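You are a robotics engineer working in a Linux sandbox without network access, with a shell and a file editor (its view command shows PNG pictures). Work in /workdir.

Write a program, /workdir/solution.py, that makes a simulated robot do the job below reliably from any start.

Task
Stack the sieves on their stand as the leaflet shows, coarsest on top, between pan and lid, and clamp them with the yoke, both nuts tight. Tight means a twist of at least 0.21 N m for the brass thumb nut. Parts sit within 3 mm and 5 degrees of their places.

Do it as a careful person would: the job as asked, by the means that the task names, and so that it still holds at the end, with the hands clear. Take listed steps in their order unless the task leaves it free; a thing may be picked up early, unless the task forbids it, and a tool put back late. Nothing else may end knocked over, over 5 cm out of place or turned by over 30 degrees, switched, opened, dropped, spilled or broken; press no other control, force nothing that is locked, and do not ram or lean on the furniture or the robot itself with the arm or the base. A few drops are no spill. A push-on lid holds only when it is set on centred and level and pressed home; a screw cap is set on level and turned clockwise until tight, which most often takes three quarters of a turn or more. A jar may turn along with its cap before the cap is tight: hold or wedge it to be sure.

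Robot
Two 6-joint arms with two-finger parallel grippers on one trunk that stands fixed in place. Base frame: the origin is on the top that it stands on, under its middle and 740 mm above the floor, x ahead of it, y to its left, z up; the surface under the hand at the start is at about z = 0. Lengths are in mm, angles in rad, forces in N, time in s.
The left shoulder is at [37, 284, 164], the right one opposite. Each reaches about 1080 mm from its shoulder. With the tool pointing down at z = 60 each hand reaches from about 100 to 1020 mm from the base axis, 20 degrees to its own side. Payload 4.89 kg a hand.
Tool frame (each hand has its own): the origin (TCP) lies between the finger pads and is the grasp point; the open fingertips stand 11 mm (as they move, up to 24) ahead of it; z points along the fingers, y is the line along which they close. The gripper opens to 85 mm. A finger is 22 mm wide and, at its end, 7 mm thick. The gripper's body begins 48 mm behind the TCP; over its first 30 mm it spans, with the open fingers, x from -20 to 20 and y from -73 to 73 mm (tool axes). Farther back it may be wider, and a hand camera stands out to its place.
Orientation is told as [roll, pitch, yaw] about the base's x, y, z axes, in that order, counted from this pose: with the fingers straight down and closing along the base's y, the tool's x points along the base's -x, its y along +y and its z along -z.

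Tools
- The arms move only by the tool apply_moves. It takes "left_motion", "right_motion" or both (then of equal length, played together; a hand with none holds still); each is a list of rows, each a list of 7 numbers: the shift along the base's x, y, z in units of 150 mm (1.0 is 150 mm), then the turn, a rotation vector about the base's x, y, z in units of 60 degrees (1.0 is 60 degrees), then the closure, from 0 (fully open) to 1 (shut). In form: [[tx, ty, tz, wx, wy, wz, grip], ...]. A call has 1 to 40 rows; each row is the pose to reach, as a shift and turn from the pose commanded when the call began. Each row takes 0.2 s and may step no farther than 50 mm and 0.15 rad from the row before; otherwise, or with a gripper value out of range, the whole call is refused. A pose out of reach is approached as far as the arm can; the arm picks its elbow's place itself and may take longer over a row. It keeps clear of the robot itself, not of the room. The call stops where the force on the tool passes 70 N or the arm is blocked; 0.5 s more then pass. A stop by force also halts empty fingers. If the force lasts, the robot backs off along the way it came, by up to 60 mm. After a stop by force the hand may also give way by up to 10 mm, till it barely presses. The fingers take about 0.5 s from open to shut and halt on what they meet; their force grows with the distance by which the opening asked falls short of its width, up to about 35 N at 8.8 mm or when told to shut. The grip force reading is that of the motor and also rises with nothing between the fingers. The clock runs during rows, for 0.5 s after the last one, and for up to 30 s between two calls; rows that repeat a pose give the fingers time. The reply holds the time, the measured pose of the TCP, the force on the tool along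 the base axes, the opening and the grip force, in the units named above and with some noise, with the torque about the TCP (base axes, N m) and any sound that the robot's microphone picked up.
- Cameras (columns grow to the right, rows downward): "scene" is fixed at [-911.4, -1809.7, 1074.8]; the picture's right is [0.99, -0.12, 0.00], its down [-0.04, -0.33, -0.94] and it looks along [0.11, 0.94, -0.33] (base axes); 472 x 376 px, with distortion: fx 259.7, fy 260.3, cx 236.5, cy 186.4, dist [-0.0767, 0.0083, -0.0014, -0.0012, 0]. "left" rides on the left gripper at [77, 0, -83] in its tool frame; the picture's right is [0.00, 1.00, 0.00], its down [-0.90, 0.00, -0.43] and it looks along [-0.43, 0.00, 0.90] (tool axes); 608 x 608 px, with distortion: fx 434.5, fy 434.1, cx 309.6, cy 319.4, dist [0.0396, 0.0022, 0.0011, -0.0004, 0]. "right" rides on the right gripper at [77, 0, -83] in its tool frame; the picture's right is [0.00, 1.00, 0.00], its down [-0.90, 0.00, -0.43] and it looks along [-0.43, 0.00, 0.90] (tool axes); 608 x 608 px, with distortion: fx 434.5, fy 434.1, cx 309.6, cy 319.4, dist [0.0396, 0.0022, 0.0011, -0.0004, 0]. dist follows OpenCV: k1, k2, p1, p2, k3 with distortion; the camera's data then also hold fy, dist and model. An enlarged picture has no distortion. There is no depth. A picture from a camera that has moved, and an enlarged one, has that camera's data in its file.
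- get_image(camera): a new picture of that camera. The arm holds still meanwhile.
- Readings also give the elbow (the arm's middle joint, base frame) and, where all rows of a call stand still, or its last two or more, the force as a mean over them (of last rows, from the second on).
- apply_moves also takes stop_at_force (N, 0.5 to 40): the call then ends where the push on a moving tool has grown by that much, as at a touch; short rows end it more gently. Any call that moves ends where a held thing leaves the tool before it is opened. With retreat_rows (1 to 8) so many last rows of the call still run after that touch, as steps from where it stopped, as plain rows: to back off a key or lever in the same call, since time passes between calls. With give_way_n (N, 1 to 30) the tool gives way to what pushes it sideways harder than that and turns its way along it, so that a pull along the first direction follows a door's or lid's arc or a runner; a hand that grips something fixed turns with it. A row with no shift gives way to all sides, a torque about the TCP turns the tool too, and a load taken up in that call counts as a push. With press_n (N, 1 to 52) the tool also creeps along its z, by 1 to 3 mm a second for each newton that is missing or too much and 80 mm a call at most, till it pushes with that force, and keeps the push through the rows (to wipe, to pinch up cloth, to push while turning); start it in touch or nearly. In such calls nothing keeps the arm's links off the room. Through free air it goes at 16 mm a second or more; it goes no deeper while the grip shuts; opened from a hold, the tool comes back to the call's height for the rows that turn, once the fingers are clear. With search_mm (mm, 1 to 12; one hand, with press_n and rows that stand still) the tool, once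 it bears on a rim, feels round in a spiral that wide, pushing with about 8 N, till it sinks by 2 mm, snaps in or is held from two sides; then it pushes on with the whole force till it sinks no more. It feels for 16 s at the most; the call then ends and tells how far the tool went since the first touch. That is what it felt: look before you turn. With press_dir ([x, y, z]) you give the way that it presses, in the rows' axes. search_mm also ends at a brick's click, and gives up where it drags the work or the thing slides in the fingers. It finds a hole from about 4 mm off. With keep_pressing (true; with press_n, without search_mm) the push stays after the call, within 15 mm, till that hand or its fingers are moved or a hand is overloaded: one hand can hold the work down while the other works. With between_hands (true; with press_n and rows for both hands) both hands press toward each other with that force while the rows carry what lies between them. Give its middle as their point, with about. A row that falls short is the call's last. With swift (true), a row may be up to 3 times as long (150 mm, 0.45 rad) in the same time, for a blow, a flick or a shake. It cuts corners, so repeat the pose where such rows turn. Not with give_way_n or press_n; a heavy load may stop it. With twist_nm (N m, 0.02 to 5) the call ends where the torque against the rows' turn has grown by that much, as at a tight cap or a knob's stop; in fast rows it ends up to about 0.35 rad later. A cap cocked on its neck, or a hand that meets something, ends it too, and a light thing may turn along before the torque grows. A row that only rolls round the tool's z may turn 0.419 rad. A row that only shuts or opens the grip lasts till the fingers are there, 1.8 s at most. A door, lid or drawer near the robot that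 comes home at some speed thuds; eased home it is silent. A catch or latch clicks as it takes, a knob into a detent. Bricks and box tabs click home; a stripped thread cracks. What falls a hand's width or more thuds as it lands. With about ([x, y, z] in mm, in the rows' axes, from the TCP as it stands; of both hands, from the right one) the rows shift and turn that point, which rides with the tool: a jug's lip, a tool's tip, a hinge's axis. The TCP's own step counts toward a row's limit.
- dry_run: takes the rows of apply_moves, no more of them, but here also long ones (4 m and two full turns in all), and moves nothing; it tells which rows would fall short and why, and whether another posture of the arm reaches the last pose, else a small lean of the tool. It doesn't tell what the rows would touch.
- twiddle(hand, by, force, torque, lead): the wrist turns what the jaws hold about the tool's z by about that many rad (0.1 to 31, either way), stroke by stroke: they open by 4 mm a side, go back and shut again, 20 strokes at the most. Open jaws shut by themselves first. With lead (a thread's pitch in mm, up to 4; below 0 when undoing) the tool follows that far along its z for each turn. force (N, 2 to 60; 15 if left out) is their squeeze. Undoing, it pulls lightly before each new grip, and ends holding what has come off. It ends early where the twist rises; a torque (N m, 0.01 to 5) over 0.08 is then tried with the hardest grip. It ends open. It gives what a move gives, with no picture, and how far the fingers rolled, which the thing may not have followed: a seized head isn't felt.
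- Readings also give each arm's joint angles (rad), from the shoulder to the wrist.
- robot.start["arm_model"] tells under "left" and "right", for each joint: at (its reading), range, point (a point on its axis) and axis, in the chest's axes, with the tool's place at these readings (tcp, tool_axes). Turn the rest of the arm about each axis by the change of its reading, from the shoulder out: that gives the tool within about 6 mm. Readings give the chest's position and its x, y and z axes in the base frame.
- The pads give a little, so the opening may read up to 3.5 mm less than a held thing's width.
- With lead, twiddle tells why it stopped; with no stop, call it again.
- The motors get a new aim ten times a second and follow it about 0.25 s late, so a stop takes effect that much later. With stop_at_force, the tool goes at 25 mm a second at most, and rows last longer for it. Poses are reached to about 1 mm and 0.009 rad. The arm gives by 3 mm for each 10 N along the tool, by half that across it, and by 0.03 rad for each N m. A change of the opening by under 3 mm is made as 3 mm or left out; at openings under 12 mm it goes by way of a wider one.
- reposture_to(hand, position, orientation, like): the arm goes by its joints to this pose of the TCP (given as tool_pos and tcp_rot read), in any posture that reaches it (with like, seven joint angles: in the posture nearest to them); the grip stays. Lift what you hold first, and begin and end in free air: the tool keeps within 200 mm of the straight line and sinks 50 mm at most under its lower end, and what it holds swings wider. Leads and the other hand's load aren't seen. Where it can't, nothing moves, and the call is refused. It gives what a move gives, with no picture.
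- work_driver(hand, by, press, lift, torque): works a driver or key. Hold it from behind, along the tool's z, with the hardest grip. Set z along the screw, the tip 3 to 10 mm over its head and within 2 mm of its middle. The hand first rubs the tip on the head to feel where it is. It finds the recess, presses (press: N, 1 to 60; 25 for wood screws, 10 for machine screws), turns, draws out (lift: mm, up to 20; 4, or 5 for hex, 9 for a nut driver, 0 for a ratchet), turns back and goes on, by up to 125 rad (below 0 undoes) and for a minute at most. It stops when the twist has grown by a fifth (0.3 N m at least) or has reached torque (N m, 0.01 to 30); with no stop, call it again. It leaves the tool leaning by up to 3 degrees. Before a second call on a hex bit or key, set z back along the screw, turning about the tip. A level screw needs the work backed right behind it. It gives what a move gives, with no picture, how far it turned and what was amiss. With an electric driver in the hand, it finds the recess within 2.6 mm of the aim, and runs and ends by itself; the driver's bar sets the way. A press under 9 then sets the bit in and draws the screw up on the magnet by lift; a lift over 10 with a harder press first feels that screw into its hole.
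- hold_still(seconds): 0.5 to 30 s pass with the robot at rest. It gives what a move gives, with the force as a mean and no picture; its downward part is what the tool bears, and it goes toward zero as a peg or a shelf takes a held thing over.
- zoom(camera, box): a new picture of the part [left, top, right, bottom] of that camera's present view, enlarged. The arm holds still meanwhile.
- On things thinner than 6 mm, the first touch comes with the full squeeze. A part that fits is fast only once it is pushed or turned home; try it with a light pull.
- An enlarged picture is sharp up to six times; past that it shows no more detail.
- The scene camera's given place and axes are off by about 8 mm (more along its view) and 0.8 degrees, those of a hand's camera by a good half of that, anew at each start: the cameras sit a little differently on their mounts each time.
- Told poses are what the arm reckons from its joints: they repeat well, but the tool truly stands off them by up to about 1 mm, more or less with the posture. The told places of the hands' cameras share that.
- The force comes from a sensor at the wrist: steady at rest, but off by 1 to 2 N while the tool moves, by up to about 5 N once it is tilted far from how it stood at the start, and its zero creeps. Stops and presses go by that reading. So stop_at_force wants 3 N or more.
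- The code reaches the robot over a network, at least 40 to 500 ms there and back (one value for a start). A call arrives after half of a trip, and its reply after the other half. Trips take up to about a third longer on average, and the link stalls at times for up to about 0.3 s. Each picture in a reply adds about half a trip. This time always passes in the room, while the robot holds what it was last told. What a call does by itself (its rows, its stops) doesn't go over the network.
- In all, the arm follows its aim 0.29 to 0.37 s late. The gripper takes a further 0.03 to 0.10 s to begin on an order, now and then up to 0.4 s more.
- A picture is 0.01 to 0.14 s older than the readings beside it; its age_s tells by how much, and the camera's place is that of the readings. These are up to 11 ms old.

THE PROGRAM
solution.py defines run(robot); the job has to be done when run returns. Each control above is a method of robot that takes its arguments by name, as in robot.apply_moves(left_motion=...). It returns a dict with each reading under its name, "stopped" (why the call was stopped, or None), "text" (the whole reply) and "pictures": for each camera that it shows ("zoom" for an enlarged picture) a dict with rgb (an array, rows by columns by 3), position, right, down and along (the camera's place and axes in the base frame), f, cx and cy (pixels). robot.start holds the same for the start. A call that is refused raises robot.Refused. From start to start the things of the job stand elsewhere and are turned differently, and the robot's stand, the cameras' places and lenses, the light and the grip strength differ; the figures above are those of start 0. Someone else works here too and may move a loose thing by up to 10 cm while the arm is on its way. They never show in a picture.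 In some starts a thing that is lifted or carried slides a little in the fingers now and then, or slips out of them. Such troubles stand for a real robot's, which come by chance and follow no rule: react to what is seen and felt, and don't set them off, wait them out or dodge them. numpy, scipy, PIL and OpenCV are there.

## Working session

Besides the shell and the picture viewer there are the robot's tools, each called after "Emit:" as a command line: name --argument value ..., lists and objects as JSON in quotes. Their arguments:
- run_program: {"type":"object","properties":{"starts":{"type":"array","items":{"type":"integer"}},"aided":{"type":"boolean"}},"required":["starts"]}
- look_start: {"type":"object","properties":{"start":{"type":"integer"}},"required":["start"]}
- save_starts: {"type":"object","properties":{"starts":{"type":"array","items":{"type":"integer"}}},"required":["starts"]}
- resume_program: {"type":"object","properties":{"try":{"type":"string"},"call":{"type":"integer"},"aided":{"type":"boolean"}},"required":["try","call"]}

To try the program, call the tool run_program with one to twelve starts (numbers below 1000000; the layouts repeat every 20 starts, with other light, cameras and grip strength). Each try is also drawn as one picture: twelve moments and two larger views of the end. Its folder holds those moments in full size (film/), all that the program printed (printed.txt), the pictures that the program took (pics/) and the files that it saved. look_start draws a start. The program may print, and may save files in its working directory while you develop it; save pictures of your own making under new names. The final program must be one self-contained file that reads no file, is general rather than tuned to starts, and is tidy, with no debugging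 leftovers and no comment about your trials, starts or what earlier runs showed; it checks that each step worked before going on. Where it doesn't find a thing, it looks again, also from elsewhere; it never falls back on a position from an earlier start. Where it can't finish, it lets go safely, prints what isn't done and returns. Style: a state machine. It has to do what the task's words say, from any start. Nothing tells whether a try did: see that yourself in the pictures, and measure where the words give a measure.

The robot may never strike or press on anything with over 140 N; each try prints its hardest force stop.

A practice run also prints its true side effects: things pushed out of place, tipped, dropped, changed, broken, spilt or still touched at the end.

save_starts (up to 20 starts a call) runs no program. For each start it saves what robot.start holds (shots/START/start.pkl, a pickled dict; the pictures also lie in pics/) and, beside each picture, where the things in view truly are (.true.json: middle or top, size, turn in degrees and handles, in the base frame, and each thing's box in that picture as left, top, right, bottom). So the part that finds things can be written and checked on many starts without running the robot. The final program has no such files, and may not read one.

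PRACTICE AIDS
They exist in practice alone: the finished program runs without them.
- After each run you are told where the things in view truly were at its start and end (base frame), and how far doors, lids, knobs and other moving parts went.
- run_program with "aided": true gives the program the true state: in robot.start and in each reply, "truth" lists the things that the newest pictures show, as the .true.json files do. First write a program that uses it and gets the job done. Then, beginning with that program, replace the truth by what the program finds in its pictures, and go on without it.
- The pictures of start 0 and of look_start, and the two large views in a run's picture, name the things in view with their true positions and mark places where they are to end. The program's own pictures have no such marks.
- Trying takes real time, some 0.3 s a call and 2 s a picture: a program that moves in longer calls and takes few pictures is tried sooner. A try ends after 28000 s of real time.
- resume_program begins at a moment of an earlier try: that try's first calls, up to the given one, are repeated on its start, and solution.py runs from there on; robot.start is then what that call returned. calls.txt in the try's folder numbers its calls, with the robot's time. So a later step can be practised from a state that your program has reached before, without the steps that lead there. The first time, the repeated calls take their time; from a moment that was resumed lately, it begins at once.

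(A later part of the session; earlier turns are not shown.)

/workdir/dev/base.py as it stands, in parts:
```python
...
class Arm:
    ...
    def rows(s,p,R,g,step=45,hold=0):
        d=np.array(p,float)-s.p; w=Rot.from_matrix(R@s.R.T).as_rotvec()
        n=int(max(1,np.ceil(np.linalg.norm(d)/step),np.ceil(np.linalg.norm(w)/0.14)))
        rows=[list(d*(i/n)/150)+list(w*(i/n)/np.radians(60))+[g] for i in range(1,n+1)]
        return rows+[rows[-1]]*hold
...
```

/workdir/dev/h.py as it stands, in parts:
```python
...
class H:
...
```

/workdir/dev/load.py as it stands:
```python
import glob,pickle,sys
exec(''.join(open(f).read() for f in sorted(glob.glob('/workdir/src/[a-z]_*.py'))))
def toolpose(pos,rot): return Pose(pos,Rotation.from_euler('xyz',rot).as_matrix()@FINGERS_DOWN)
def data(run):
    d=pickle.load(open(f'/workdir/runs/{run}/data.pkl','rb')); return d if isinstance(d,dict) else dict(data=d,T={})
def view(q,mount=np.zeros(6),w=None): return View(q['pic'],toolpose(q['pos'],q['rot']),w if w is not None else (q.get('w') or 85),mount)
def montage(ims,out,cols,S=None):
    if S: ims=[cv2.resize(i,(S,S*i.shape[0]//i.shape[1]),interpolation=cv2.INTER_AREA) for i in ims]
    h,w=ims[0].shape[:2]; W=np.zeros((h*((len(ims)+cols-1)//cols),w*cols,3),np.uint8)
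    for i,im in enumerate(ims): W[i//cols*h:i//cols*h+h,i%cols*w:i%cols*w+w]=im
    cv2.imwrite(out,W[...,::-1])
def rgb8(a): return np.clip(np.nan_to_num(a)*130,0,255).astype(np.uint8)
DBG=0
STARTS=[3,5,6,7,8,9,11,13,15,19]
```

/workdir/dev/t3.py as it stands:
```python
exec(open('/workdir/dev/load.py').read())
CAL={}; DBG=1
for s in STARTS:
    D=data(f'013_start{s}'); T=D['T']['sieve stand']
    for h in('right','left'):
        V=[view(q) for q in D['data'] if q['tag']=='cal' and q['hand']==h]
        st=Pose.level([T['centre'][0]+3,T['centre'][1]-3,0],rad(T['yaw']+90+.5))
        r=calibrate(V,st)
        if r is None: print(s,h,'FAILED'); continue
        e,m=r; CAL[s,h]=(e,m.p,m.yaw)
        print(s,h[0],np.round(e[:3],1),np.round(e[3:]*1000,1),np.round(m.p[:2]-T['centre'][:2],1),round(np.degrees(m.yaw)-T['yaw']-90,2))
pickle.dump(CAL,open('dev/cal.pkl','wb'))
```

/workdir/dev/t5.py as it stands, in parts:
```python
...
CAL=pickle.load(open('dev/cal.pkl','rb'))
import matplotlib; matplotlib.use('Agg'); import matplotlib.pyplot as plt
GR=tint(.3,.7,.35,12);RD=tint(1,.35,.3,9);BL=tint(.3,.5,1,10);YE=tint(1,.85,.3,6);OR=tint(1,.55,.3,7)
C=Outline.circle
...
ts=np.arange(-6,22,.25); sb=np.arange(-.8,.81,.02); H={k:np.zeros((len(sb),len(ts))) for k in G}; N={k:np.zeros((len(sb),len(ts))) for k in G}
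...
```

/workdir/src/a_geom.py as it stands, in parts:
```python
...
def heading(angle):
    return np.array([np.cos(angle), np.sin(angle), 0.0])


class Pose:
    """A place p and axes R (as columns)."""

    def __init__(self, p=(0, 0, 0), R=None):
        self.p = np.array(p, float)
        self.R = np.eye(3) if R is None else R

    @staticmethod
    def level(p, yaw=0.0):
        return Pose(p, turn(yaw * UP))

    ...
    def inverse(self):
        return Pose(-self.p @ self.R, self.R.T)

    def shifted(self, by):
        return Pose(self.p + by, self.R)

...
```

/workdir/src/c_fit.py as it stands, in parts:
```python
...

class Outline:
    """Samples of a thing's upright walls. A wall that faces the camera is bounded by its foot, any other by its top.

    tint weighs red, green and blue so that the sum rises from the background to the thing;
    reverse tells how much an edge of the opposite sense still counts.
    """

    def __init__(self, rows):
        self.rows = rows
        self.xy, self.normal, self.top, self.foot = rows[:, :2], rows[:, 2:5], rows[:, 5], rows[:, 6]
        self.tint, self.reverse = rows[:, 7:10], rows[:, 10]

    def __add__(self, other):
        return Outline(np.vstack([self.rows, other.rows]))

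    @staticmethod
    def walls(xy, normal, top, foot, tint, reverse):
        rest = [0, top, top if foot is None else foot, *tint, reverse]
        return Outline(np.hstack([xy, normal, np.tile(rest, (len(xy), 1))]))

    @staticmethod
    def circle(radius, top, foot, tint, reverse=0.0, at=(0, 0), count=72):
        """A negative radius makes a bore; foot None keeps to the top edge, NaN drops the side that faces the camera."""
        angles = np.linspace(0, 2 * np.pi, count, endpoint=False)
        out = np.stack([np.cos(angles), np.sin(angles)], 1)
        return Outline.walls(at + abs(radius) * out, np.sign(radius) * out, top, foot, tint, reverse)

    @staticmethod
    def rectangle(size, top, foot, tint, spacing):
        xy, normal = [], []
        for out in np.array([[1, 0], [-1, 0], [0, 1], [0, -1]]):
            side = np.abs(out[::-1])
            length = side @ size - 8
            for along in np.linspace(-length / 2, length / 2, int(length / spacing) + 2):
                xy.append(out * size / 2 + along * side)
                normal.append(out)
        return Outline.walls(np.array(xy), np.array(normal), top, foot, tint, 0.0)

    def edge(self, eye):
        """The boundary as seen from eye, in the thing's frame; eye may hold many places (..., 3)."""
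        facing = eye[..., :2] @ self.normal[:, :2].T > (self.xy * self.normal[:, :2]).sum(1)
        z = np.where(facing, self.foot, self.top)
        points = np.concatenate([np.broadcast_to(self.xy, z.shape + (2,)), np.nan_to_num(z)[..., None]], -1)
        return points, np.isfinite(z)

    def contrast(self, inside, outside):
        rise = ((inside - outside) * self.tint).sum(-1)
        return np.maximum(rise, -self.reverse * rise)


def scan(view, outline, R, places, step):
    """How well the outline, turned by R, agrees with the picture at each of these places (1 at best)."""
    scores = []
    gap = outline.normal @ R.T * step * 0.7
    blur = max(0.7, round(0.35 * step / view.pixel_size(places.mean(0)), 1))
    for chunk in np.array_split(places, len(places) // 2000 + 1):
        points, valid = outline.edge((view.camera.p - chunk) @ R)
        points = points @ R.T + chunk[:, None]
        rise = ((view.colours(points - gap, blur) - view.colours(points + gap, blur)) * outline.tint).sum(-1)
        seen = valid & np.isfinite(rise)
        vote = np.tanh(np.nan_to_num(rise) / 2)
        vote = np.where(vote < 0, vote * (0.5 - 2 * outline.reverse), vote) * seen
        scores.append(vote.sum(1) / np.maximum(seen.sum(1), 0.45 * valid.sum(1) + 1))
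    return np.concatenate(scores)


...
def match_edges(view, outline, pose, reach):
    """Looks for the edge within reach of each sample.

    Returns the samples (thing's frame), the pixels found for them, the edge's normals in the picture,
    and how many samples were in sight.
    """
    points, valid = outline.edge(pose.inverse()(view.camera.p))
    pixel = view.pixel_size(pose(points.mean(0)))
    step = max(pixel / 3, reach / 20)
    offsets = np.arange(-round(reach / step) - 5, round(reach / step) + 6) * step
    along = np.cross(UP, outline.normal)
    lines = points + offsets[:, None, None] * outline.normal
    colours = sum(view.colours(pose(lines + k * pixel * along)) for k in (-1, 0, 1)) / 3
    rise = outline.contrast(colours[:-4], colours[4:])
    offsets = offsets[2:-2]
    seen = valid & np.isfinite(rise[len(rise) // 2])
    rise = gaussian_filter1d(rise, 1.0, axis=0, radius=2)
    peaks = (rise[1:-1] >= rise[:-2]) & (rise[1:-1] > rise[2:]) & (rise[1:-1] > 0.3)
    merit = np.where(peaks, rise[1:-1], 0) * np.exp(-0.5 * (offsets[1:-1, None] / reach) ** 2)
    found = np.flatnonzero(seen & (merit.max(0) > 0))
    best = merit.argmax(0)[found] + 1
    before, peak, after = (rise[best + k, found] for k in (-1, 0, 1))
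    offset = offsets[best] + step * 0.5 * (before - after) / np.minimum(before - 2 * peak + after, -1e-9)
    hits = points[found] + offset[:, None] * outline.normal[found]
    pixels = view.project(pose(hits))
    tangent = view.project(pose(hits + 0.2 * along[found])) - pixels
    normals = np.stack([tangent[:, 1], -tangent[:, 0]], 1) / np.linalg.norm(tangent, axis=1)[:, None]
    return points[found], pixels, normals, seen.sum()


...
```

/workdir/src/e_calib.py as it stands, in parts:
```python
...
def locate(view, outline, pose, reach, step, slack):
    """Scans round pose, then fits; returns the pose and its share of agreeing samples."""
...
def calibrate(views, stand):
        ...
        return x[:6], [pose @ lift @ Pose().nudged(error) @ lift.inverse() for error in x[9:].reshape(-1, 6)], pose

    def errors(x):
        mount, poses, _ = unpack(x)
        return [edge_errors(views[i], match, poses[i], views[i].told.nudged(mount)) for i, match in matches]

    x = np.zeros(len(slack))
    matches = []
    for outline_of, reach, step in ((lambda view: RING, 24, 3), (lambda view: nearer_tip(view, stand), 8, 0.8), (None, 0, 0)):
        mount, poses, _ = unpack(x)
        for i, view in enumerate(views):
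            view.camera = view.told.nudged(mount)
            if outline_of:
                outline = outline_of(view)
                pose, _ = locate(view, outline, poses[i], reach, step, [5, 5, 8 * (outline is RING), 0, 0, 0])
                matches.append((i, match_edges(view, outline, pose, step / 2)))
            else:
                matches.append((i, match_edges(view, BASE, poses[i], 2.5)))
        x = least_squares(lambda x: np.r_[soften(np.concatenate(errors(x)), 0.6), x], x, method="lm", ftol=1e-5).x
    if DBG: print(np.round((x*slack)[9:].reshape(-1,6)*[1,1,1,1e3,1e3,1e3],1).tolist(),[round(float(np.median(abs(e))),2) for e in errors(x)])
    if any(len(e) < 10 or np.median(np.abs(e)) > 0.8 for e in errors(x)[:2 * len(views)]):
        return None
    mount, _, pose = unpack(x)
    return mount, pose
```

View /workdir/pics/a.png

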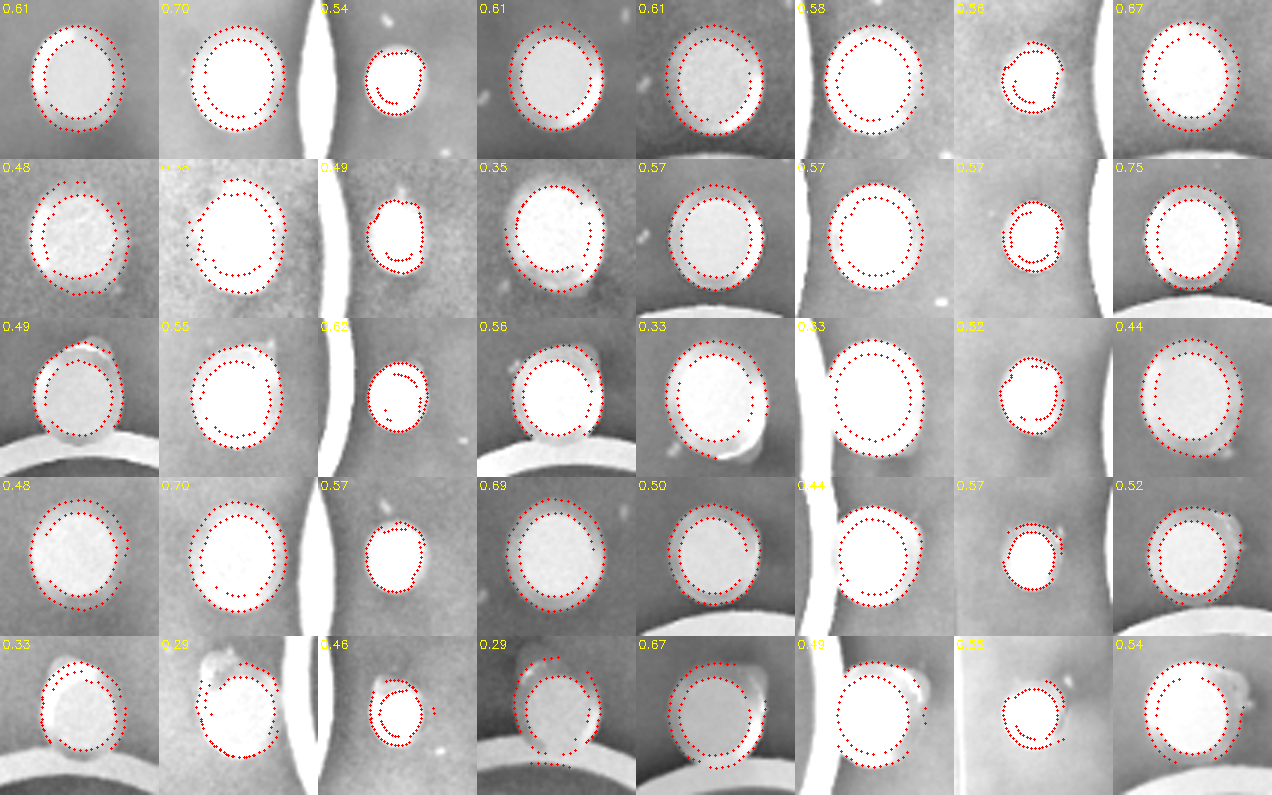

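```bash
cd /workdir && python3 - <<'E'
exec(open('/workdir/dev/load.py').read())
for r in ['004_start0','005_start0','006_start0','009_start0','010_start0','011_start0']:
    d=data(r)['data']
    for i,q in enumerate(d):
        if 'dist' not in q['pic']: print(r,i,q['pic']['rgb'].shape,{k:v for k,v in q['pic'].items() if k!='rgb'},'\n   prev',d[i-1]['pic']['along'],d[i-1]['pic']['position']); break
E
grep -n -i zoom runs/0{09,10}_start0/calls.txt | head -4
```

```text
005_start0 5 (608, 608, 3) {'position': array([400.6, 253.4, 164.9]), 'right': array([ 1.e+00, -6.e-04,  4.e-04]), 'down': array([-5.000e-04, -2.495e-01,  9.684e-01]), 'along': array([-4.000e-04, -9.684e-01, -2.495e-01]), 'f': 885.1, 'cx': 323.0, 'cy': 543.8, 'age_s': 0.026} 
   prev [-4.000e-04 -9.684e-01 -2.495e-01] [400.6 253.4 164.9]
006_start0 18 (608, 608, 3) {'position': array([340.9, 272.5, 284.9]), 'right': array([ 1.    , -0.0029,  0.0028]), 'down': array([-0.0032, -0.1654,  0.9862]), 'along': array([-0.0025, -0.9862, -0.1654]), 'f': 885.4, 'cx': 323.1, 'cy': 443.8, 'age_s': 0.034} 
   prev [-0.0025 -0.9862 -0.1654] [340.9 272.4 284.9]
009_start0 5 (608, 608, 3) {'position': array([299.8, 220.9, 240.8]), 'right': array([ 1.e+00, -3.e-04, -9.e-04]), 'down': array([ 9.000e-04, -8.130e-02,  9.967e-01]), 'along': array([-4.000e-04, -9.967e-01, -8.130e-02]), 'f': 885.8, 'cx': 222.6, 'cy': 543.9, 'age_s': 0.03} 
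   prev [-4.000e-04 -9.967e-01 -8.130e-02] [299.8 220.9 240.8]
010_start0 6 (608, 608, 3) {'position': array([463.8, 110.4, 240.7]), 'right': array([ 0.8198, -0.5728,  0.0011]), 'down': array([-0.0468, -0.0649,  0.9968]), 'along': array([-0.5709, -0.8171, -0.0801]), 'f': 1322.2, 'cx': 332.9, 'cy': 362.9, 'age_s': 0.027} 
   prev [-0.5709 -0.8171 -0.0801] [463.8 110.4 240.7]
011_start0 0 (608, 608, 3) {'position': array([463.6, 110.6, 240.7]), 'right': array([ 0.8198, -0.5727,  0.0009]), 'down': array([-0.0465, -0.065 ,  0.9968]), 'along': array([-0.5709, -0.8172, -0.0799]), 'f': 1322.2, 'cx': 332.9, 'cy': 362.9, 'age_s': 0.03} 
   prev [-0.0043 -0.4288 -0.9034] [305.6 -36.2 319.2]
runs/009_start0/calls.txt:19:19 24.5 s zoom
runs/009_start0/calls.txt:28:28 35.3 s zoom
runs/009_start0/calls.txt:32:32 39.2 s zoom
runs/009_start0/calls.txt:47:47 56.0 s zoom
```

```bash
cd /workdir && python3 - <<'E'
s=open('/workdir/src/e_calib.py').read()
s=s.replace("""            else:
                matches.append((i, match_edges(view, BASE, poses[i], 2.5)))
""","").replace(", (None, 0, 0)):","):").replace("> 0.8 for","> 1.8 for").replace("step / 2)))","step / 2.5)))")
open('/workdir/src/e_calib.py','w').write(s)
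s=open('dev/t5.py').read()
s=s.replace("import matplotlib; matplotlib.use('Agg'); import matplotlib.pyplot as plt\n","")
s=s[:s.index('fig,ax=')]+'''ims=[]
for k in G:
    M=H[k]/np.maximum(N[k],1); M=M.T[::-1]/np.percentile(abs(M),99.5)
    im=np.clip(np.dstack([1+np.minimum(M,0),1-abs(M),1-np.maximum(M,0)]),0,1); im=cv2.resize((im*255).astype(np.uint8),(405,336),interpolation=cv2.INTER_LINEAR)
    for t in range(-4,22,2): y=int((ts[-1]+.125-t)*12); im[y,::(1 if t==0 else 4)]=0; cv2.putText(im,str(t),(0,y),0,.35,(0,0,0))
    for t in np.arange(-.6,.7,.2): im[::4,int((t+.81)*250)]=0
    im[:,202]=0; im[:,-1]=0; cv2.putText(im,k,(40,20),0,.7,(0,100,0),2); ims.append(im)
montage(ims,'pics/a.png',4)
'''
open('dev/t5.py','w').write(s)
E
sed -i 's/DBG=1/DBG=0/' dev/t3.py; python3 dev/t3.py; python3 dev/t5.py
```

```text
3 r [-0.9  2.1 -0.4] [-0.9 -0.6 -9.1] [0.9 0. ] 0.11
3 l [ 0.8 -1.8  3.1] [-0.2  0.1 -4.9] [-0.1  0.4] 0.25
5 r [2.4 2.8 5.6] [8.  0.2 0.8] [-0.8  0.4] -0.02
5 l [-0.2 -2.2  0.3] [-4. -0.  1.] [ 0.4 -0.5] 0.04
6 r [ 3.9 -4.9 -3.3] [-0.8 -2.  -7.1] [-1.2 -0.5] -0.36
6 l [3.2 1.3 6.9] [-4.9 -2.4 -0.1] [0.  0.7] -0.41
7 r [-1.2  1.2  4.7] [ 7.2 -3.2  8.4] [0.2 1. ] 0.13
7 l [ 4.7 -1.  -4.5] [-3.7  3.3  4.4] [-0.8 -0.6] 0.17
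8 r [ 1.4 -1.1 -0.8] [0.1 1.  4. ] [-0.2 -1. ] 0.04
8 l [ 3.2  4.4 10. ] [-1.  -1.8 -3.4] [0.6 0.5] 0.15
9 r [ 0.2 -4.5 -7.9] [5.1 2.6 1.6] [ 0.4 -1.7] 0.08
9 l [0.3 0.2 1.2] [-8.   0.2 -8.8] [0.1 0.5] 0.14
11 r [-2.7 -2.   4.4] [-0.4  6.5 -1.1] [-1.4 -0.8] 0.04
11 l [-0.9 -3.7  3. ] [ 5.2 -0.  -2.8] [ 0.8 -0.3] -0.01
13 r [ 3.9 -1.3 -1.1] [ 0.9 -1.2  2.2] [ 0.8 -0. ] -0.04
13 l [-1.3 -2.6  1.9] [10.9 10.   3. ] [-0.7  0.3] 0.0
15 r [ -3.6  -2.2 -10.6] [-2.7  3.7  0.2] [ 1.2 -0.3] 0.19
15 left FAILED
19 r [ 7.3 -1.2 -3.7] [-4.3  0.2 -5. ] [0.7 0.1] 0.05
19 l [ 2.9 -2.2 -4.3] [ -7.2   2.3 -14.3] [-0.9 -0.1] 0.02
```

View /workdir/pics/a.png

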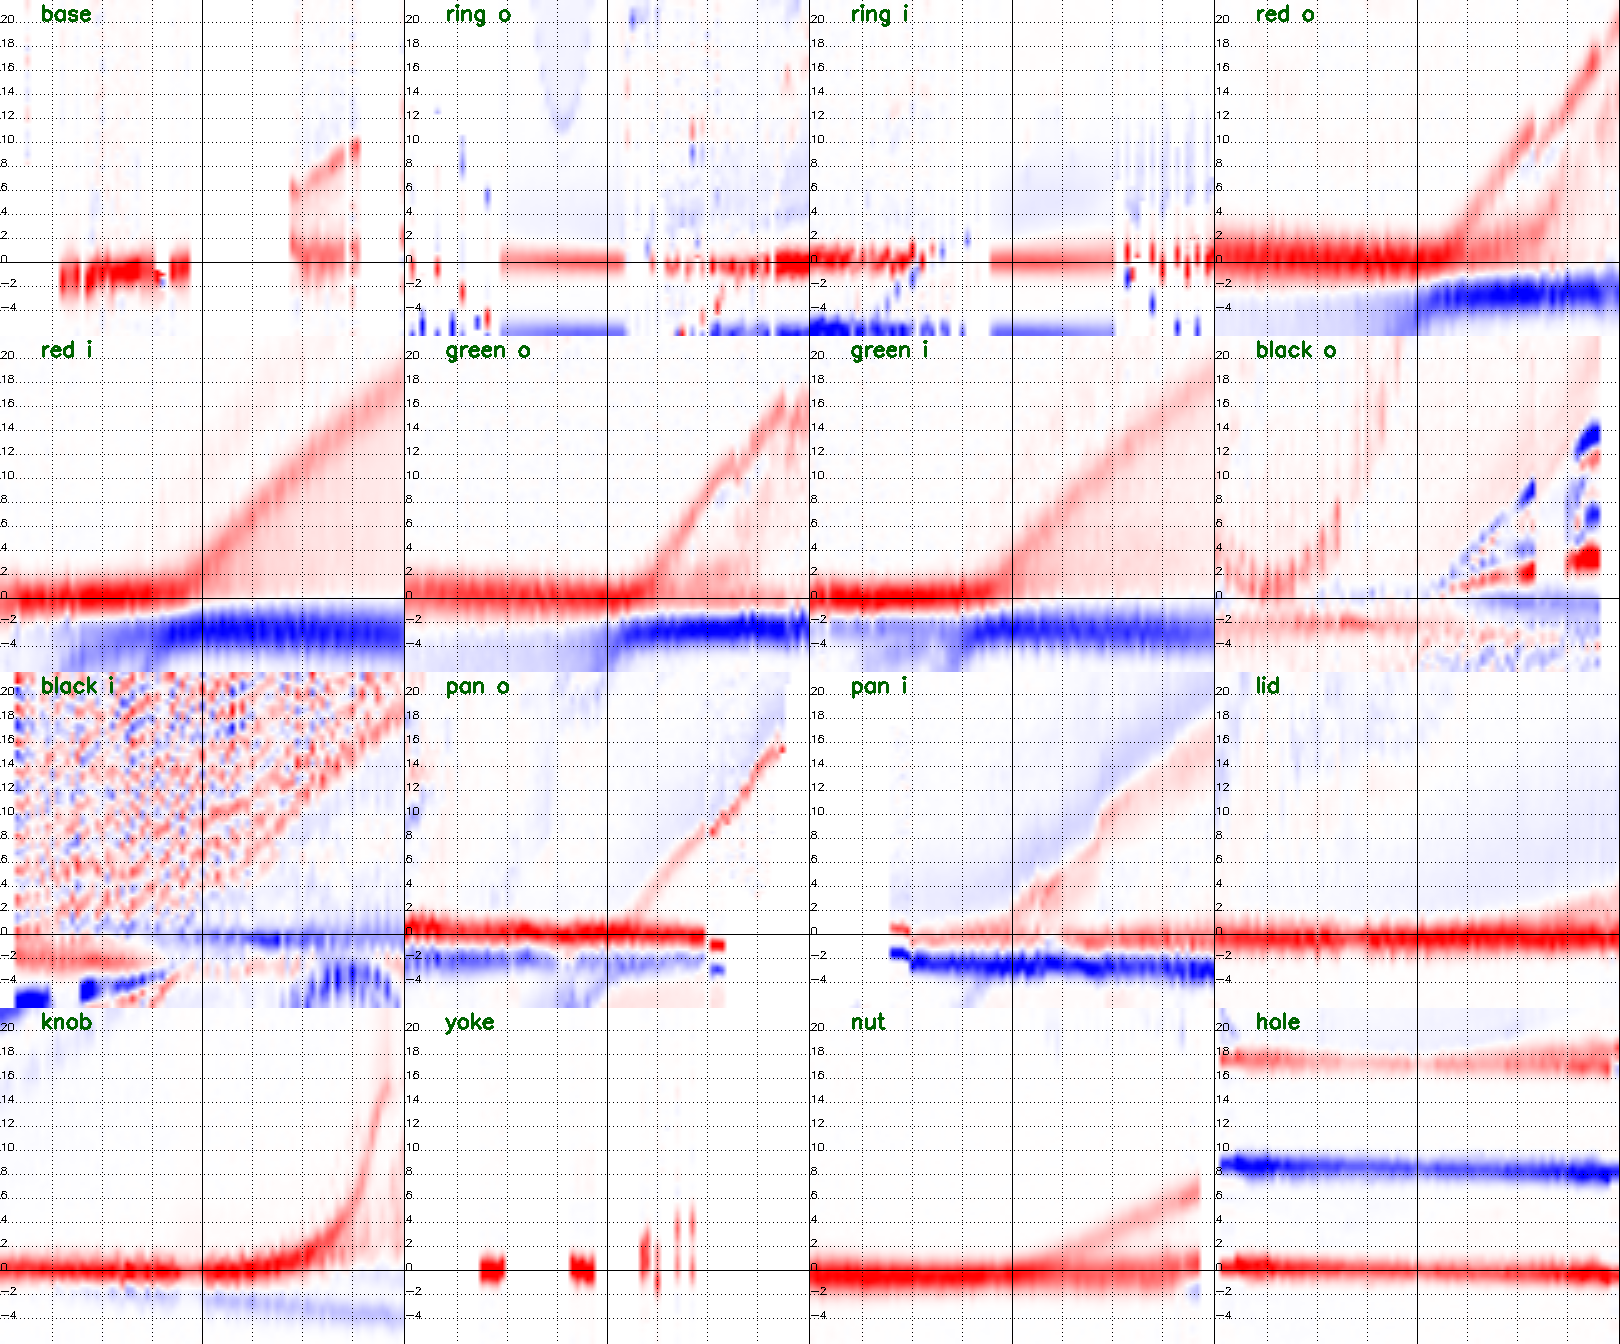

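```bash
cd /workdir && python3 - <<'E'
s=open('src/c_fit.py').read()
s=s.replace("""    reverse tells how much an edge of the opposite sense still counts.
    \"\"\"

    def __init__(self, rows):
        self.rows = rows
""","""    reverse tells how much an edge of the opposite sense still counts.
    A meshed outline borders on bright wires with dark gaps between them.
    \"\"\"

    def __init__(self, rows, meshed=False):
        self.rows, self.meshed = rows, meshed
""")
s=s.replace("""    colours = sum(view.colours(pose(lines + k * pixel * along)) for k in (-1, 0, 1)) / 3
""","""    if outline.meshed:
        colours = np.max([view.colours(pose(lines + k * along)) for k in np.linspace(-2, 2, 9)], 0)
    else:
        colours = np.mean([view.colours(pose(lines + k * pixel * along)) for k in (-1, 0, 1)], 0)
""")
open('src/c_fit.py','w').write(s)
E
cat > src/d_parts.py <<'E'


# ---------------------------------------------------------------- the things of the job

def tint(hue, gain):
    """Weights of red, green and blue that pick out this hue (degrees) from any grey."""
    return gain * np.cos(rad(hue - np.array([0, 120, 240]))) / 1.5


LIGHT = np.full(3, 5.0)
STEEL = np.array([12.0, 0.0, 0.0])

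RIM, BORE, WALL_HEIGHT, PITCH = 53.0, 50.5, 35.0, 27.0
BASE_SIZE, BASE_TOP, ROD_SPAN, ROD_TOP = np.array([139.4, 199.4]), 23.0, 72.0, 225.0
YOKE_SIZE = np.array([180.0, 36.0])

BASE = Outline.rectangle(BASE_SIZE, 21.0, 5.5, tint(183, 40), 5)
RING = Outline.circle(57, 28.4, None, STEEL) + Outline.circle(-51, 28.4, None, STEEL)
ROD_TIPS = [Outline.circle(4, ROD_TOP - 1, None, 2 * STEEL, at=(0, side * ROD_SPAN), count=48)
            + Outline.circle(3, ROD_TOP, None, 2 * STEEL, 0.9, at=(0, side * ROD_SPAN), count=36) for side in (-1, 1)]


def ring_points(radius, z, count=24):
    return np.array([radius * heading(a) + z * UP for a in np.linspace(0, 2 * np.pi, count, endpoint=False)])


def sieve_outline(weights):
    return Outline.circle(RIM, WALL_HEIGHT, 8.0, weights) + Outline.circle(-BORE, WALL_HEIGHT, 10.0, weights)


class Part:
    """kind is wall (pan or sieve), lid, yoke or nut; seat is where it belongs in the stand's frame."""

    def __init__(self, name, kind, outline, hue, seat, labelled=False):
        self.name, self.kind, self.outline, self.hue, self.seat, self.labelled = name, kind, outline, hue, seat, labelled
        self.radius, self.height = {"wall": (RIM, WALL_HEIGHT), "lid": (RIM, 37.0), "yoke": (92.0, 12.0), "nut": (14.0, 16.0)}[kind]
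        self.rest = 11.0 if kind == "yoke" else 4.0
        self.pose = None

    def skin(self):
        """Points on its upper face."""
        if self.kind == "yoke":
            return np.array([[x, y, 12.0] for x in (-85, -55, -35, -18, 18, 35, 55, 85) for y in (-11, 11)])
        return {"wall": ring_points(51.8, WALL_HEIGHT - 1), "lid": ring_points(40, 11), "nut": ring_points(8.7, 16)}[self.kind]


def make_parts():
    """The parts in the order in which they go on the stand."""
    pan = Outline.circle(RIM, WALL_HEIGHT, None, LIGHT, 0.5) + Outline.circle(-BORE, WALL_HEIGHT, None, LIGHT, 0.5)
    parts = [Part("pan", "wall", pan, None, Pose([0, 0, BASE_TOP]))]
    for name, hue in (("blue", 220), ("green", 128), ("yellow", 48), ("red", 2), ("black", None)):
        outline = Outline(sieve_outline(-LIGHT).rows, meshed=True) if hue is None else sieve_outline(tint(hue, 18))
        parts.append(Part(name + " sieve", "wall", outline, hue, parts[-1].seat.shifted(PITCH * UP), labelled=True))
    lid = Outline.circle(52.6, 11, None, LIGHT, 0.6) + Outline.circle(9, 35, 11, -LIGHT, count=36)
    parts.append(Part("lid", "lid", lid, None, parts[-1].seat.shifted(PITCH * UP)))
    orange = tint(24, 14)
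    yoke = Outline.rectangle(YOKE_SIZE, 12, 0, orange, 4) + Outline.circle(-10.3, 12, None, orange, count=24)
    for side in (-1, 1):
        yoke += Outline.circle(-4.55, 12, None, orange, at=(side * ROD_SPAN, 0), count=24)
    parts.append(Part("yoke", "yoke", yoke, 24, Pose.level(parts[-1].seat.p + 11 * UP, np.pi / 2)))
    brass = tint(46, 14)
    nut = Outline.circle(13.45, 16, 6.5, brass, count=48) + Outline.circle(-4.2, 16, None, brass, count=32)
    for name, side in (("right nut", -1), ("left nut", 1)):
        parts.append(Part(name, "nut", nut, 46, Pose([0, side * ROD_SPAN, parts[7].seat.p[2] + 12])))
    return parts


def hue_and_saturation(colour):
    across = colour @ np.stack([tint(0, 1), tint(90, 1)], 1)
    return np.degrees(np.arctan2(across[1], across[0])) % 360, np.hypot(*across) / colour.mean()
E
python3 dev/t3.py >/dev/null
cat > dev/t6.py <<'E'
exec(open('/workdir/dev/load.py').read())
CAL=pickle.load(open('dev/cal.pkl','rb')); parts=make_parts()[:9]
import collections,warnings; warnings.simplefilter('ignore')
R=collections.defaultdict(list)
for s in STARTS:
    D=data(f'013_start{s}')
    for q in D['data']:
        if (s,q['hand']) not in CAL or q['tag']=='cal': continue
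        e,p,y=CAL[s,q['hand']]; v=view(q,e); off=p-np.r_[D['T']['sieve stand']['centre'][:2],0]
        for P in parts:
            for nn,t in D['T'].items():
                if P.name.replace('right ','') not in nn: continue
                m=Pose.level(np.r_[t['centre'][:2],P.rest]+off,rad(t['yaw']))
                c=v.colours(m(P.skin()))
                if np.isfinite(c[:,0]).mean()<.8: continue
                po,ql=locate(v,P.outline,m.shifted([5,-4,0]),12,3,[3,3,2,0,0,.1*(P.kind=='yoke')])
                c=np.nanmedian(v.colours(po(P.skin())),0); h,sat=hue_and_saturation(c)
                inner=np.nanmedian(v.colours(po(np.vstack([ring_points(22,12),ring_points(12,12)])),2.5),0)
                sc=scan(v,P.outline,po.R,po.p[None],3)[0]
                R[P.name,q['tag']=='survey'].append([*(po.p-m.p),ql,sc,(h-(P.hue or 0)+180)%360-180,sat,c.mean()/inner.mean(),hue_and_saturation(inner)[1]])
np.set_printoptions(precision=2,suppress=True,linewidth=200)
print('dx dy dz quality score dhue sat skin/inner innersat')
for k in sorted(R):
    a=np.array(R[k]); print(k,len(a)); print('   lo',np.min(a,0)); print('   md',np.median(a,0)); print('   hi',np.max(a,0))
E
time python3 dev/t6.py
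```

```text
dx dy dz quality score dhue sat skin/inner innersat
('black sieve', False) 16
   lo [  -3.33   -1.36   -5.96    0.26    0.37 -127.59    0.01    0.56    0.  ]
   md [-2.62  0.78 -0.03  0.46  0.5  19.75  0.02  0.63  0.02]
   hi [ 0.6   1.63  0.96  0.51  0.59 69.83  0.03  0.69  0.03]
('black sieve', True) 9
   lo [  -5.45   -4.31   -1.24    0.28    0.27 -120.23    0.      0.6     0.01]
   md [ -3.71  -2.93  -0.34   0.34   0.36 -31.8    0.01   0.67   0.02]
   hi [-0.14 -0.76  1.18  0.42  0.38 19.87  0.02  0.7   0.02]
('blue sieve', False) 18
   lo [-1.53 -1.33 -0.23  0.8   0.63 -1.13  0.22  0.75  0.  ]
   md [-0.48  0.08  0.27  0.88  0.77  1.64  0.28  0.82  0.01]
   hi [0.32 1.57 1.1  0.97 0.83 3.63 0.31 0.86 0.03]
('blue sieve', True) 9
   lo [-0.56 -1.18 -1.08  0.83  0.72 -0.78  0.21  0.77  0.  ]
   md [ 0.19  0.31 -0.51  0.88  0.74  1.49  0.23  0.78  0.01]
   hi [ 1.36  2.62 -0.01  0.93  0.8   3.11  0.25  0.81  0.02]
('green sieve', False) 20
   lo [-0.72 -1.   -0.4   0.67  0.58 -4.83  0.12  0.67  0.  ]
   md [ 0.08  0.   -0.09  0.78  0.64 -0.91  0.16  0.69  0.02]
   hi [0.76 1.18 0.28 0.94 0.72 2.59 0.2  0.73 0.02]
('green sieve', True) 10
   lo [-0.48 -0.9  -1.3   0.79  0.5  -5.49  0.1   0.69  0.01]
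   md [ 0.62 -0.1  -0.78  0.85  0.52 -0.71  0.12  0.73  0.02]
   hi [ 1.16  1.29 -0.64  0.89  0.6   0.49  0.17  0.78  0.02]
('lid', False) 33
   lo [  -1.3    -1.04   -0.72    0.91    0.98 -163.81    0.      1.01    0.  ]
   md [-0.27  0.03 -0.15  0.99  1.    9.23  0.02  1.08  0.01]
   hi [ 1.21  1.19  1.13  1.    1.   50.54  0.03  1.31  0.03]
('lid', True) 10
   lo [  -1.77   -0.64    0.07    0.99    0.97 -109.5     0.01    1.1     0.01]
   md [-1.01  0.49  0.68  1.    1.    4.55  0.02  1.13  0.02]
   hi [ 0.27  1.6   1.45  1.    1.   34.2   0.05  1.17  0.03]
('pan', False) 20
   lo [  -0.91   -1.08   -0.1     0.69    0.67 -107.31    0.      0.87    0.  ]
   md [ 0.07 -0.2   0.36  0.82  0.77 15.31  0.01  1.03  0.01]
   hi [ 0.58  0.85  0.83  0.97  0.87 76.26  0.03  1.08  0.01]
('pan', True) 10
   lo [  -0.85   -0.81   -0.92    0.69    0.66 -117.83    0.      0.9     0.01]
   md [ 0.23 -0.3  -0.24  0.86  0.78 -4.36  0.01  0.96  0.01]
   hi [ 0.73  0.91  0.44  0.96  0.84 10.02  0.02  1.    0.02]
('red sieve', False) 17
   lo [-1.35 -1.54 -0.29  0.75  0.74 -1.19  0.38  0.73  0.01]
   md [-0.36  0.18  0.22  0.92  0.9  -0.04  0.4   0.9   0.02]
   hi [0.27 1.76 1.2  0.96 0.95 1.19 0.44 1.01 0.06]
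('red sieve', True) 9
   lo [-0.68 -1.63 -1.22  0.85  0.85 -1.73  0.28  0.76  0.01]
   md [ 0.25  0.04 -0.62  0.87  0.88 -0.16  0.31  0.83  0.02]
   hi [0.93 2.25 0.02 0.9  0.9  0.69 0.4  0.93 0.03]
('right nut', False) 75
   lo [-1.54 -0.99 -2.05  0.78  0.86 -7.81  0.21  0.92  0.01]
   md [-0.11  0.04 -0.3   0.93  0.97 -4.83  0.47  1.08  0.23]
   hi [0.91 1.53 2.04 1.   1.   3.31 0.52 1.73 0.43]
('right nut', True) 20
   lo [-1.01 -0.82 -1.33  0.51  0.89 -5.98  0.44  1.01  0.14]
   md [-0.15 -0.22 -0.99  0.74  0.95 -3.22  0.48  1.25  0.19]
   hi [ 0.7   1.22 -0.6   0.85  0.99 -1.4   0.52  1.41  0.23]
('yellow sieve', False) 15
   lo [-0.67 -0.76 -1.01  0.88  0.89 -5.88  0.32  0.97  0.02]
   md [ 0.14  0.19 -0.18  0.94  0.93 -3.43  0.4   1.14  0.02]
   hi [ 0.47  1.1   0.81  0.99  1.   -1.12  0.43  1.26  0.04]
('yellow sieve', True) 9
   lo [-0.6  -1.34 -2.38  0.89  0.97 -3.88  0.32  1.11  0.02]
   md [ 0.66 -0.01 -1.82  0.93  0.98 -3.49  0.34  1.15  0.03]
   hi [ 1.2   1.09  0.17  0.97  0.99 -2.86  0.36  1.17  0.04]
('yoke', False) 10
   lo [-0.66 -0.2  -0.78  0.92  0.99 -2.8   0.42  1.04  0.47]
   md [ 0.25  0.1  -0.51  0.97  1.   -0.84  0.45  1.05  0.48]
   hi [ 0.6   0.68 -0.08  0.99  1.   -0.27  0.47  1.07  0.5 ]
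('yoke', True) 10
   lo [-0.98 -0.15 -0.76  0.79  0.97 -3.91  0.41  1.11  0.41]
   md [ 0.1   0.21 -0.19  0.86  0.98 -0.77  0.45  1.15  0.44]
   hi [0.55 0.98 0.63 0.96 0.99 0.71 0.47 1.17 0.47]
real	0m21.819s
user	0m21.450s
sys	0m0.553s
```

```bash
cd /workdir && cat > dev/t7.py <<'E'
exec(open('/workdir/dev/load.py').read())
CAL=pickle.load(open('dev/cal.pkl','rb')); P=make_parts()[5]; ims=[]
def crop(v,m,half=75,n=400):
    g=np.linspace(-half,half,n); Q=np.stack(np.broadcast_arrays(-g[:,None],-g[None,:],35),-1)
    c=v.colours(m(Q),.3); im=np.clip((np.nan_to_num(c)/np.nanmedian(c)-.4)*200,0,255).astype(np.uint8).copy()
    pts,_=P.outline.edge(m.inverse()(v.camera.p)); eye=m.inverse()(v.camera.p); pts=eye+(pts-eye)*((35-eye[2])/(pts[:,2]-eye[2]))[:,None]
    for p in pts[::2]: cv2.circle(im,(int((half-p[1])*n/2/half),int((half-p[0])*n/2/half)),1,(255,0,0),-1)
    return im
for s in [5,6,9]:
    D=data(f'013_start{s}'); t=D['T']['black sieve']
    for q in D['data']:
        if q['hand']=='left' and q['tag'] in('survey','label black sieve','label blue sieve'):
            e,p,y=CAL[s,'left']; off=p-np.r_[D['T']['sieve stand']['centre'][:2],0]
            ims.append(crop(view(q,e),Pose(np.r_[t['centre'][:2],4]+off)))
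montage(ims,'pics/a.png',3)
E
python3 dev/t7.py
```

```text
(no output)
```

View /workdir/pics/a.png

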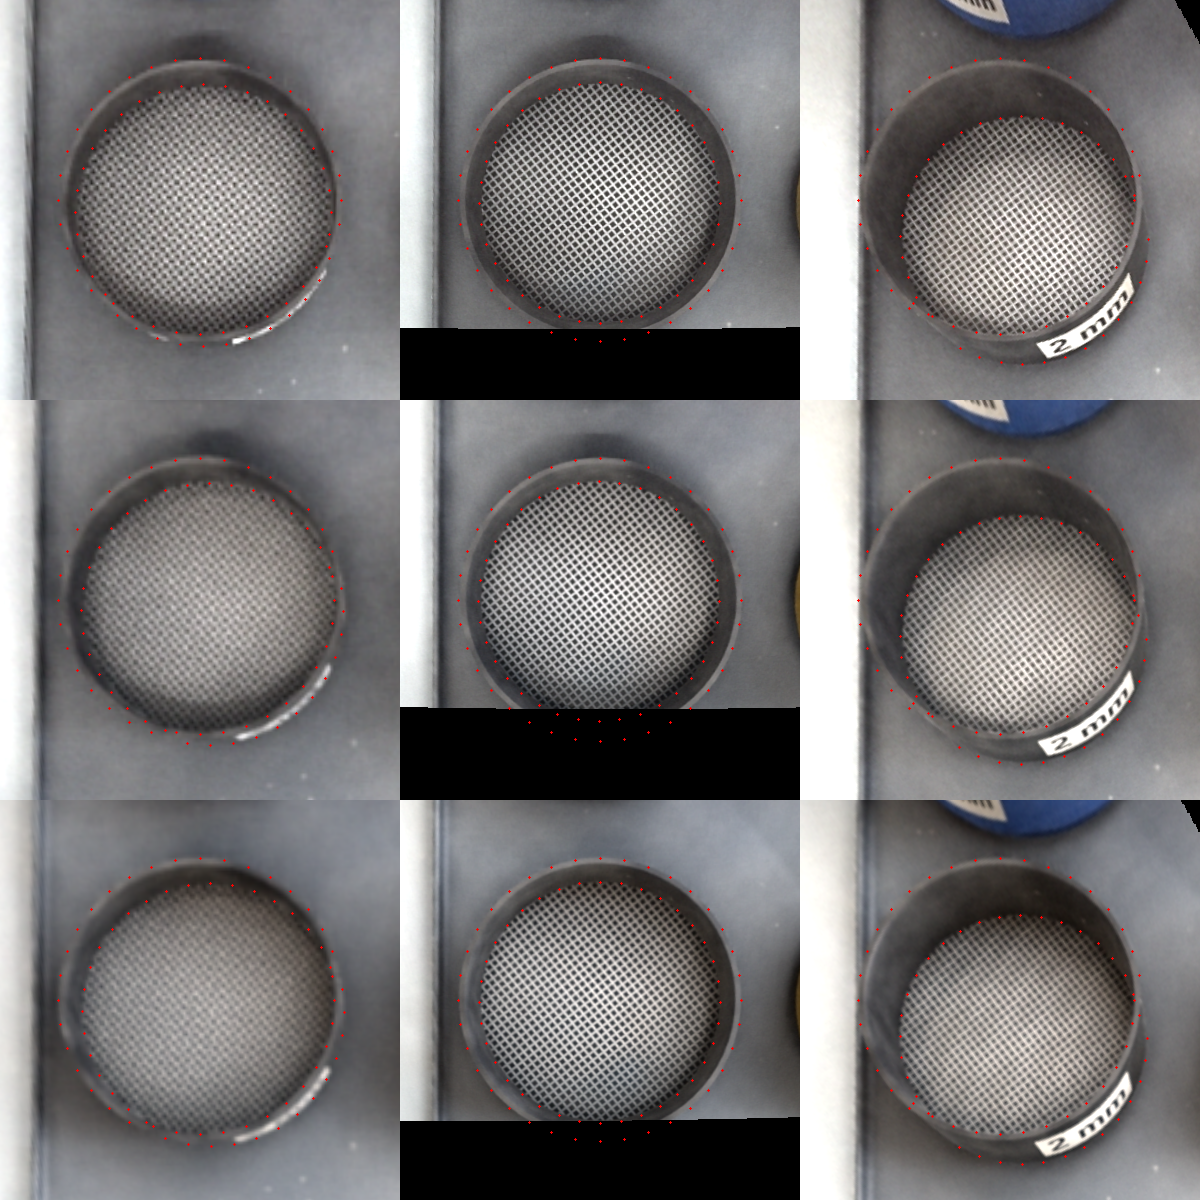

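```bash
cd /workdir && python3 - <<'E'
s=open('src/c_fit.py').read()
a=s.index('class Outline:'); b=s.index('def scan(')
s=s[:a]+'''class Outline:
    """Samples of a thing's upright walls. A wall that faces the camera is bounded by its foot, any other by its top.

    A top or foot of NaN is no edge; a foot of None is the top again. tint weighs red, green and blue so that the sum
    rises from the background to the thing, and reverse tells how much an edge of the opposite sense still counts.
    A meshed wall borders on bright wires with dark gaps between them.
    """

    def __init__(self, rows):
        self.rows = rows
        self.xy, self.normal, self.top, self.foot = rows[:, :2], rows[:, 2:5], rows[:, 5], rows[:, 6]
        self.tint, self.reverse, self.meshed = rows[:, 7:10], rows[:, 10], rows[:, 11] > 0

    def __add__(self, other):
        return Outline(np.vstack([self.rows, other.rows]))

    @staticmethod
    def walls(xy, normal, top, foot, tint, reverse=0.0, meshed=False):
        rest = [0, top, top if foot is None else foot, *tint, reverse, meshed]
        return Outline(np.hstack([xy, normal, np.tile(rest, (len(xy), 1))]))

    @staticmethod
    def circle(radius, *edge, at=(0, 0), count=72, **kind):
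        """A negative radius makes a bore."""
        out = ring_points(1, 0, count)[:, :2]
        return Outline.walls(at + abs(radius) * out, np.sign(radius) * out, *edge, **kind)

    @staticmethod
    def rectangle(size, *edge):
        xy, normal = [], []
        for out in np.array([[1, 0], [-1, 0], [0, 1], [0, -1]]):
            side = np.abs(out[::-1])
            length = side @ size - 8
            for along in np.linspace(-length / 2, length / 2, int(length / 4) + 2):
                xy.append(out * size / 2 + along * side)
                normal.append(out)
        return Outline.walls(np.array(xy), np.array(normal), *edge)

    def edge(self, eye):
        """The boundary as seen from eye, and which samples have one; in the thing's frame, for one eye or many."""
        facing = eye[..., :2] @ self.normal[:, :2].T > (self.xy * self.normal[:, :2]).sum(1)
        z = np.where(facing, self.foot, self.top)
        points = np.concatenate([np.broadcast_to(self.xy, z.shape + (2,)), np.nan_to_num(z)[..., None]], -1)
        return points, np.isfinite(z)


'''+s[b:]
s=s.replace("""    if outline.meshed:
        colours = np.max([view.colours(pose(lines + k * along)) for k in np.linspace(-2, 2, 9)], 0)
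    else:
        colours = np.mean([view.colours(pose(lines + k * pixel * along)) for k in (-1, 0, 1)], 0)
    rise = outline.contrast(colours[:-4], colours[4:])
""","""    colours = np.mean([view.colours(pose(lines + k * pixel * along)) for k in (-1, 0, 1)], 0)
    if outline.meshed.any():
        wires = np.max([view.colours(pose(lines + k * along)) for k in np.linspace(-2.8, 2.8, 11)], 0)
        colours[:, outline.meshed] = wires[:, outline.meshed]
    rise = ((colours[:-4] - colours[4:]) * outline.tint).sum(-1)
    rise = np.maximum(rise, -outline.reverse * rise)
""")
open('src/c_fit.py','w').write(s)
s=open('src/d_parts.py').read()
a=s.index('def ring_points'); b=s.index('def sieve_outline')
rp=s[a:b]; s=s[:a]+s[b:]
g=open('src/a_geom.py').read().replace('class Pose:',rp+'class Pose:'); open('src/a_geom.py','w').write(g)
s=s.replace("tint(183, 40), 5)","tint(183, 40))").replace("orange, 4)","orange)")
s=s.replace("""def sieve_outline(weights):
    return Outline.circle(RIM, WALL_HEIGHT, 8.0, weights) + Outline.circle(-BORE, WALL_HEIGHT, 10.0, weights)
""","""def sieve_outline(hue):
    if hue is not None:
        return Outline.circle(RIM, WALL_HEIGHT, 8.0, tint(hue, 18)) + Outline.circle(-BORE, WALL_HEIGHT, 10.0, tint(hue, 18))
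    sheen = Outline.circle(RIM, np.nan, WALL_HEIGHT, 3 * LIGHT) + Outline.circle(-BORE, np.nan, WALL_HEIGHT, 3 * LIGHT)
    return (sheen + Outline.circle(RIM, WALL_HEIGHT, 8.0, -LIGHT, 0.4)
            + Outline.circle(-BORE, WALL_HEIGHT, 10.0, -LIGHT, meshed=True))
""").replace("""        outline = Outline(sieve_outline(-LIGHT).rows, meshed=True) if hue is None else sieve_outline(tint(hue, 18))
""","").replace('"wall", outline, hue','"wall", sieve_outline(hue), hue')
open('src/d_parts.py','w').write(s)
E
sed -i 's/parts=make_parts()\[:9\]/parts=[make_parts()[int(i)] for i in sys.argv[1]]/' dev/t6.py; python3 dev/t6.py 5
```

```text
dx dy dz quality score dhue sat skin/inner innersat
('black sieve', False) 16
   lo [  -0.88   -1.02   -0.09    0.48    0.43 -144.06    0.01    0.71    0.  ]
   md [-0.1   0.05  0.13  0.59  0.53  8.56  0.02  0.74  0.02]
   hi [ 0.56  0.8   0.7   0.71  0.61 22.63  0.03  0.81  0.03]
('black sieve', True) 9
   lo [ -3.57  -1.41  -2.1    0.25   0.29 -31.54   0.01   0.67   0.01]
   md [ 0.08  0.26 -0.76  0.44  0.38  9.01  0.01  0.71  0.02]
   hi [12.35  9.42  0.51  0.5   0.41 51.94  0.02  0.75  0.02]
```

```bash
cd /workdir && cat > dev/t8.py <<'E'
exec(open('/workdir/dev/load.py').read())
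CAL=pickle.load(open('dev/cal.pkl','rb')); parts=make_parts()[1:6]; ims=[]
for P in parts:
  for s in [6,9]:
    D=data(f'013_start{s}'); t=D['T'][P.name]
    for q in D['data']:
        if q['tag']=='label '+P.name:
            e,p,y=CAL[s,q['hand']]; v=view(q,e); m=Pose.level(np.r_[t['centre'][:2],4],rad(t['yaw']+270))
            po,ql=locate(v,P.outline,m,12,3,[3,3,2,0,0,0])
            th=rad(np.arange(-60,60,.2)); z=np.arange(40,0,-.25)
            Q=np.stack(np.broadcast_arrays(53.2*np.cos(th),53.2*np.sin(th),z[:,None]),-1)
            im=rgb8(v.colours(po(Q),.3)).copy(); im[::20,::3]=(255,0,255); im[::3,::50]=(255,0,255); ims.append(im)
montage(ims,'pics/a.png',2)
E
python3 dev/t8.py
```

```text
(no output)
```

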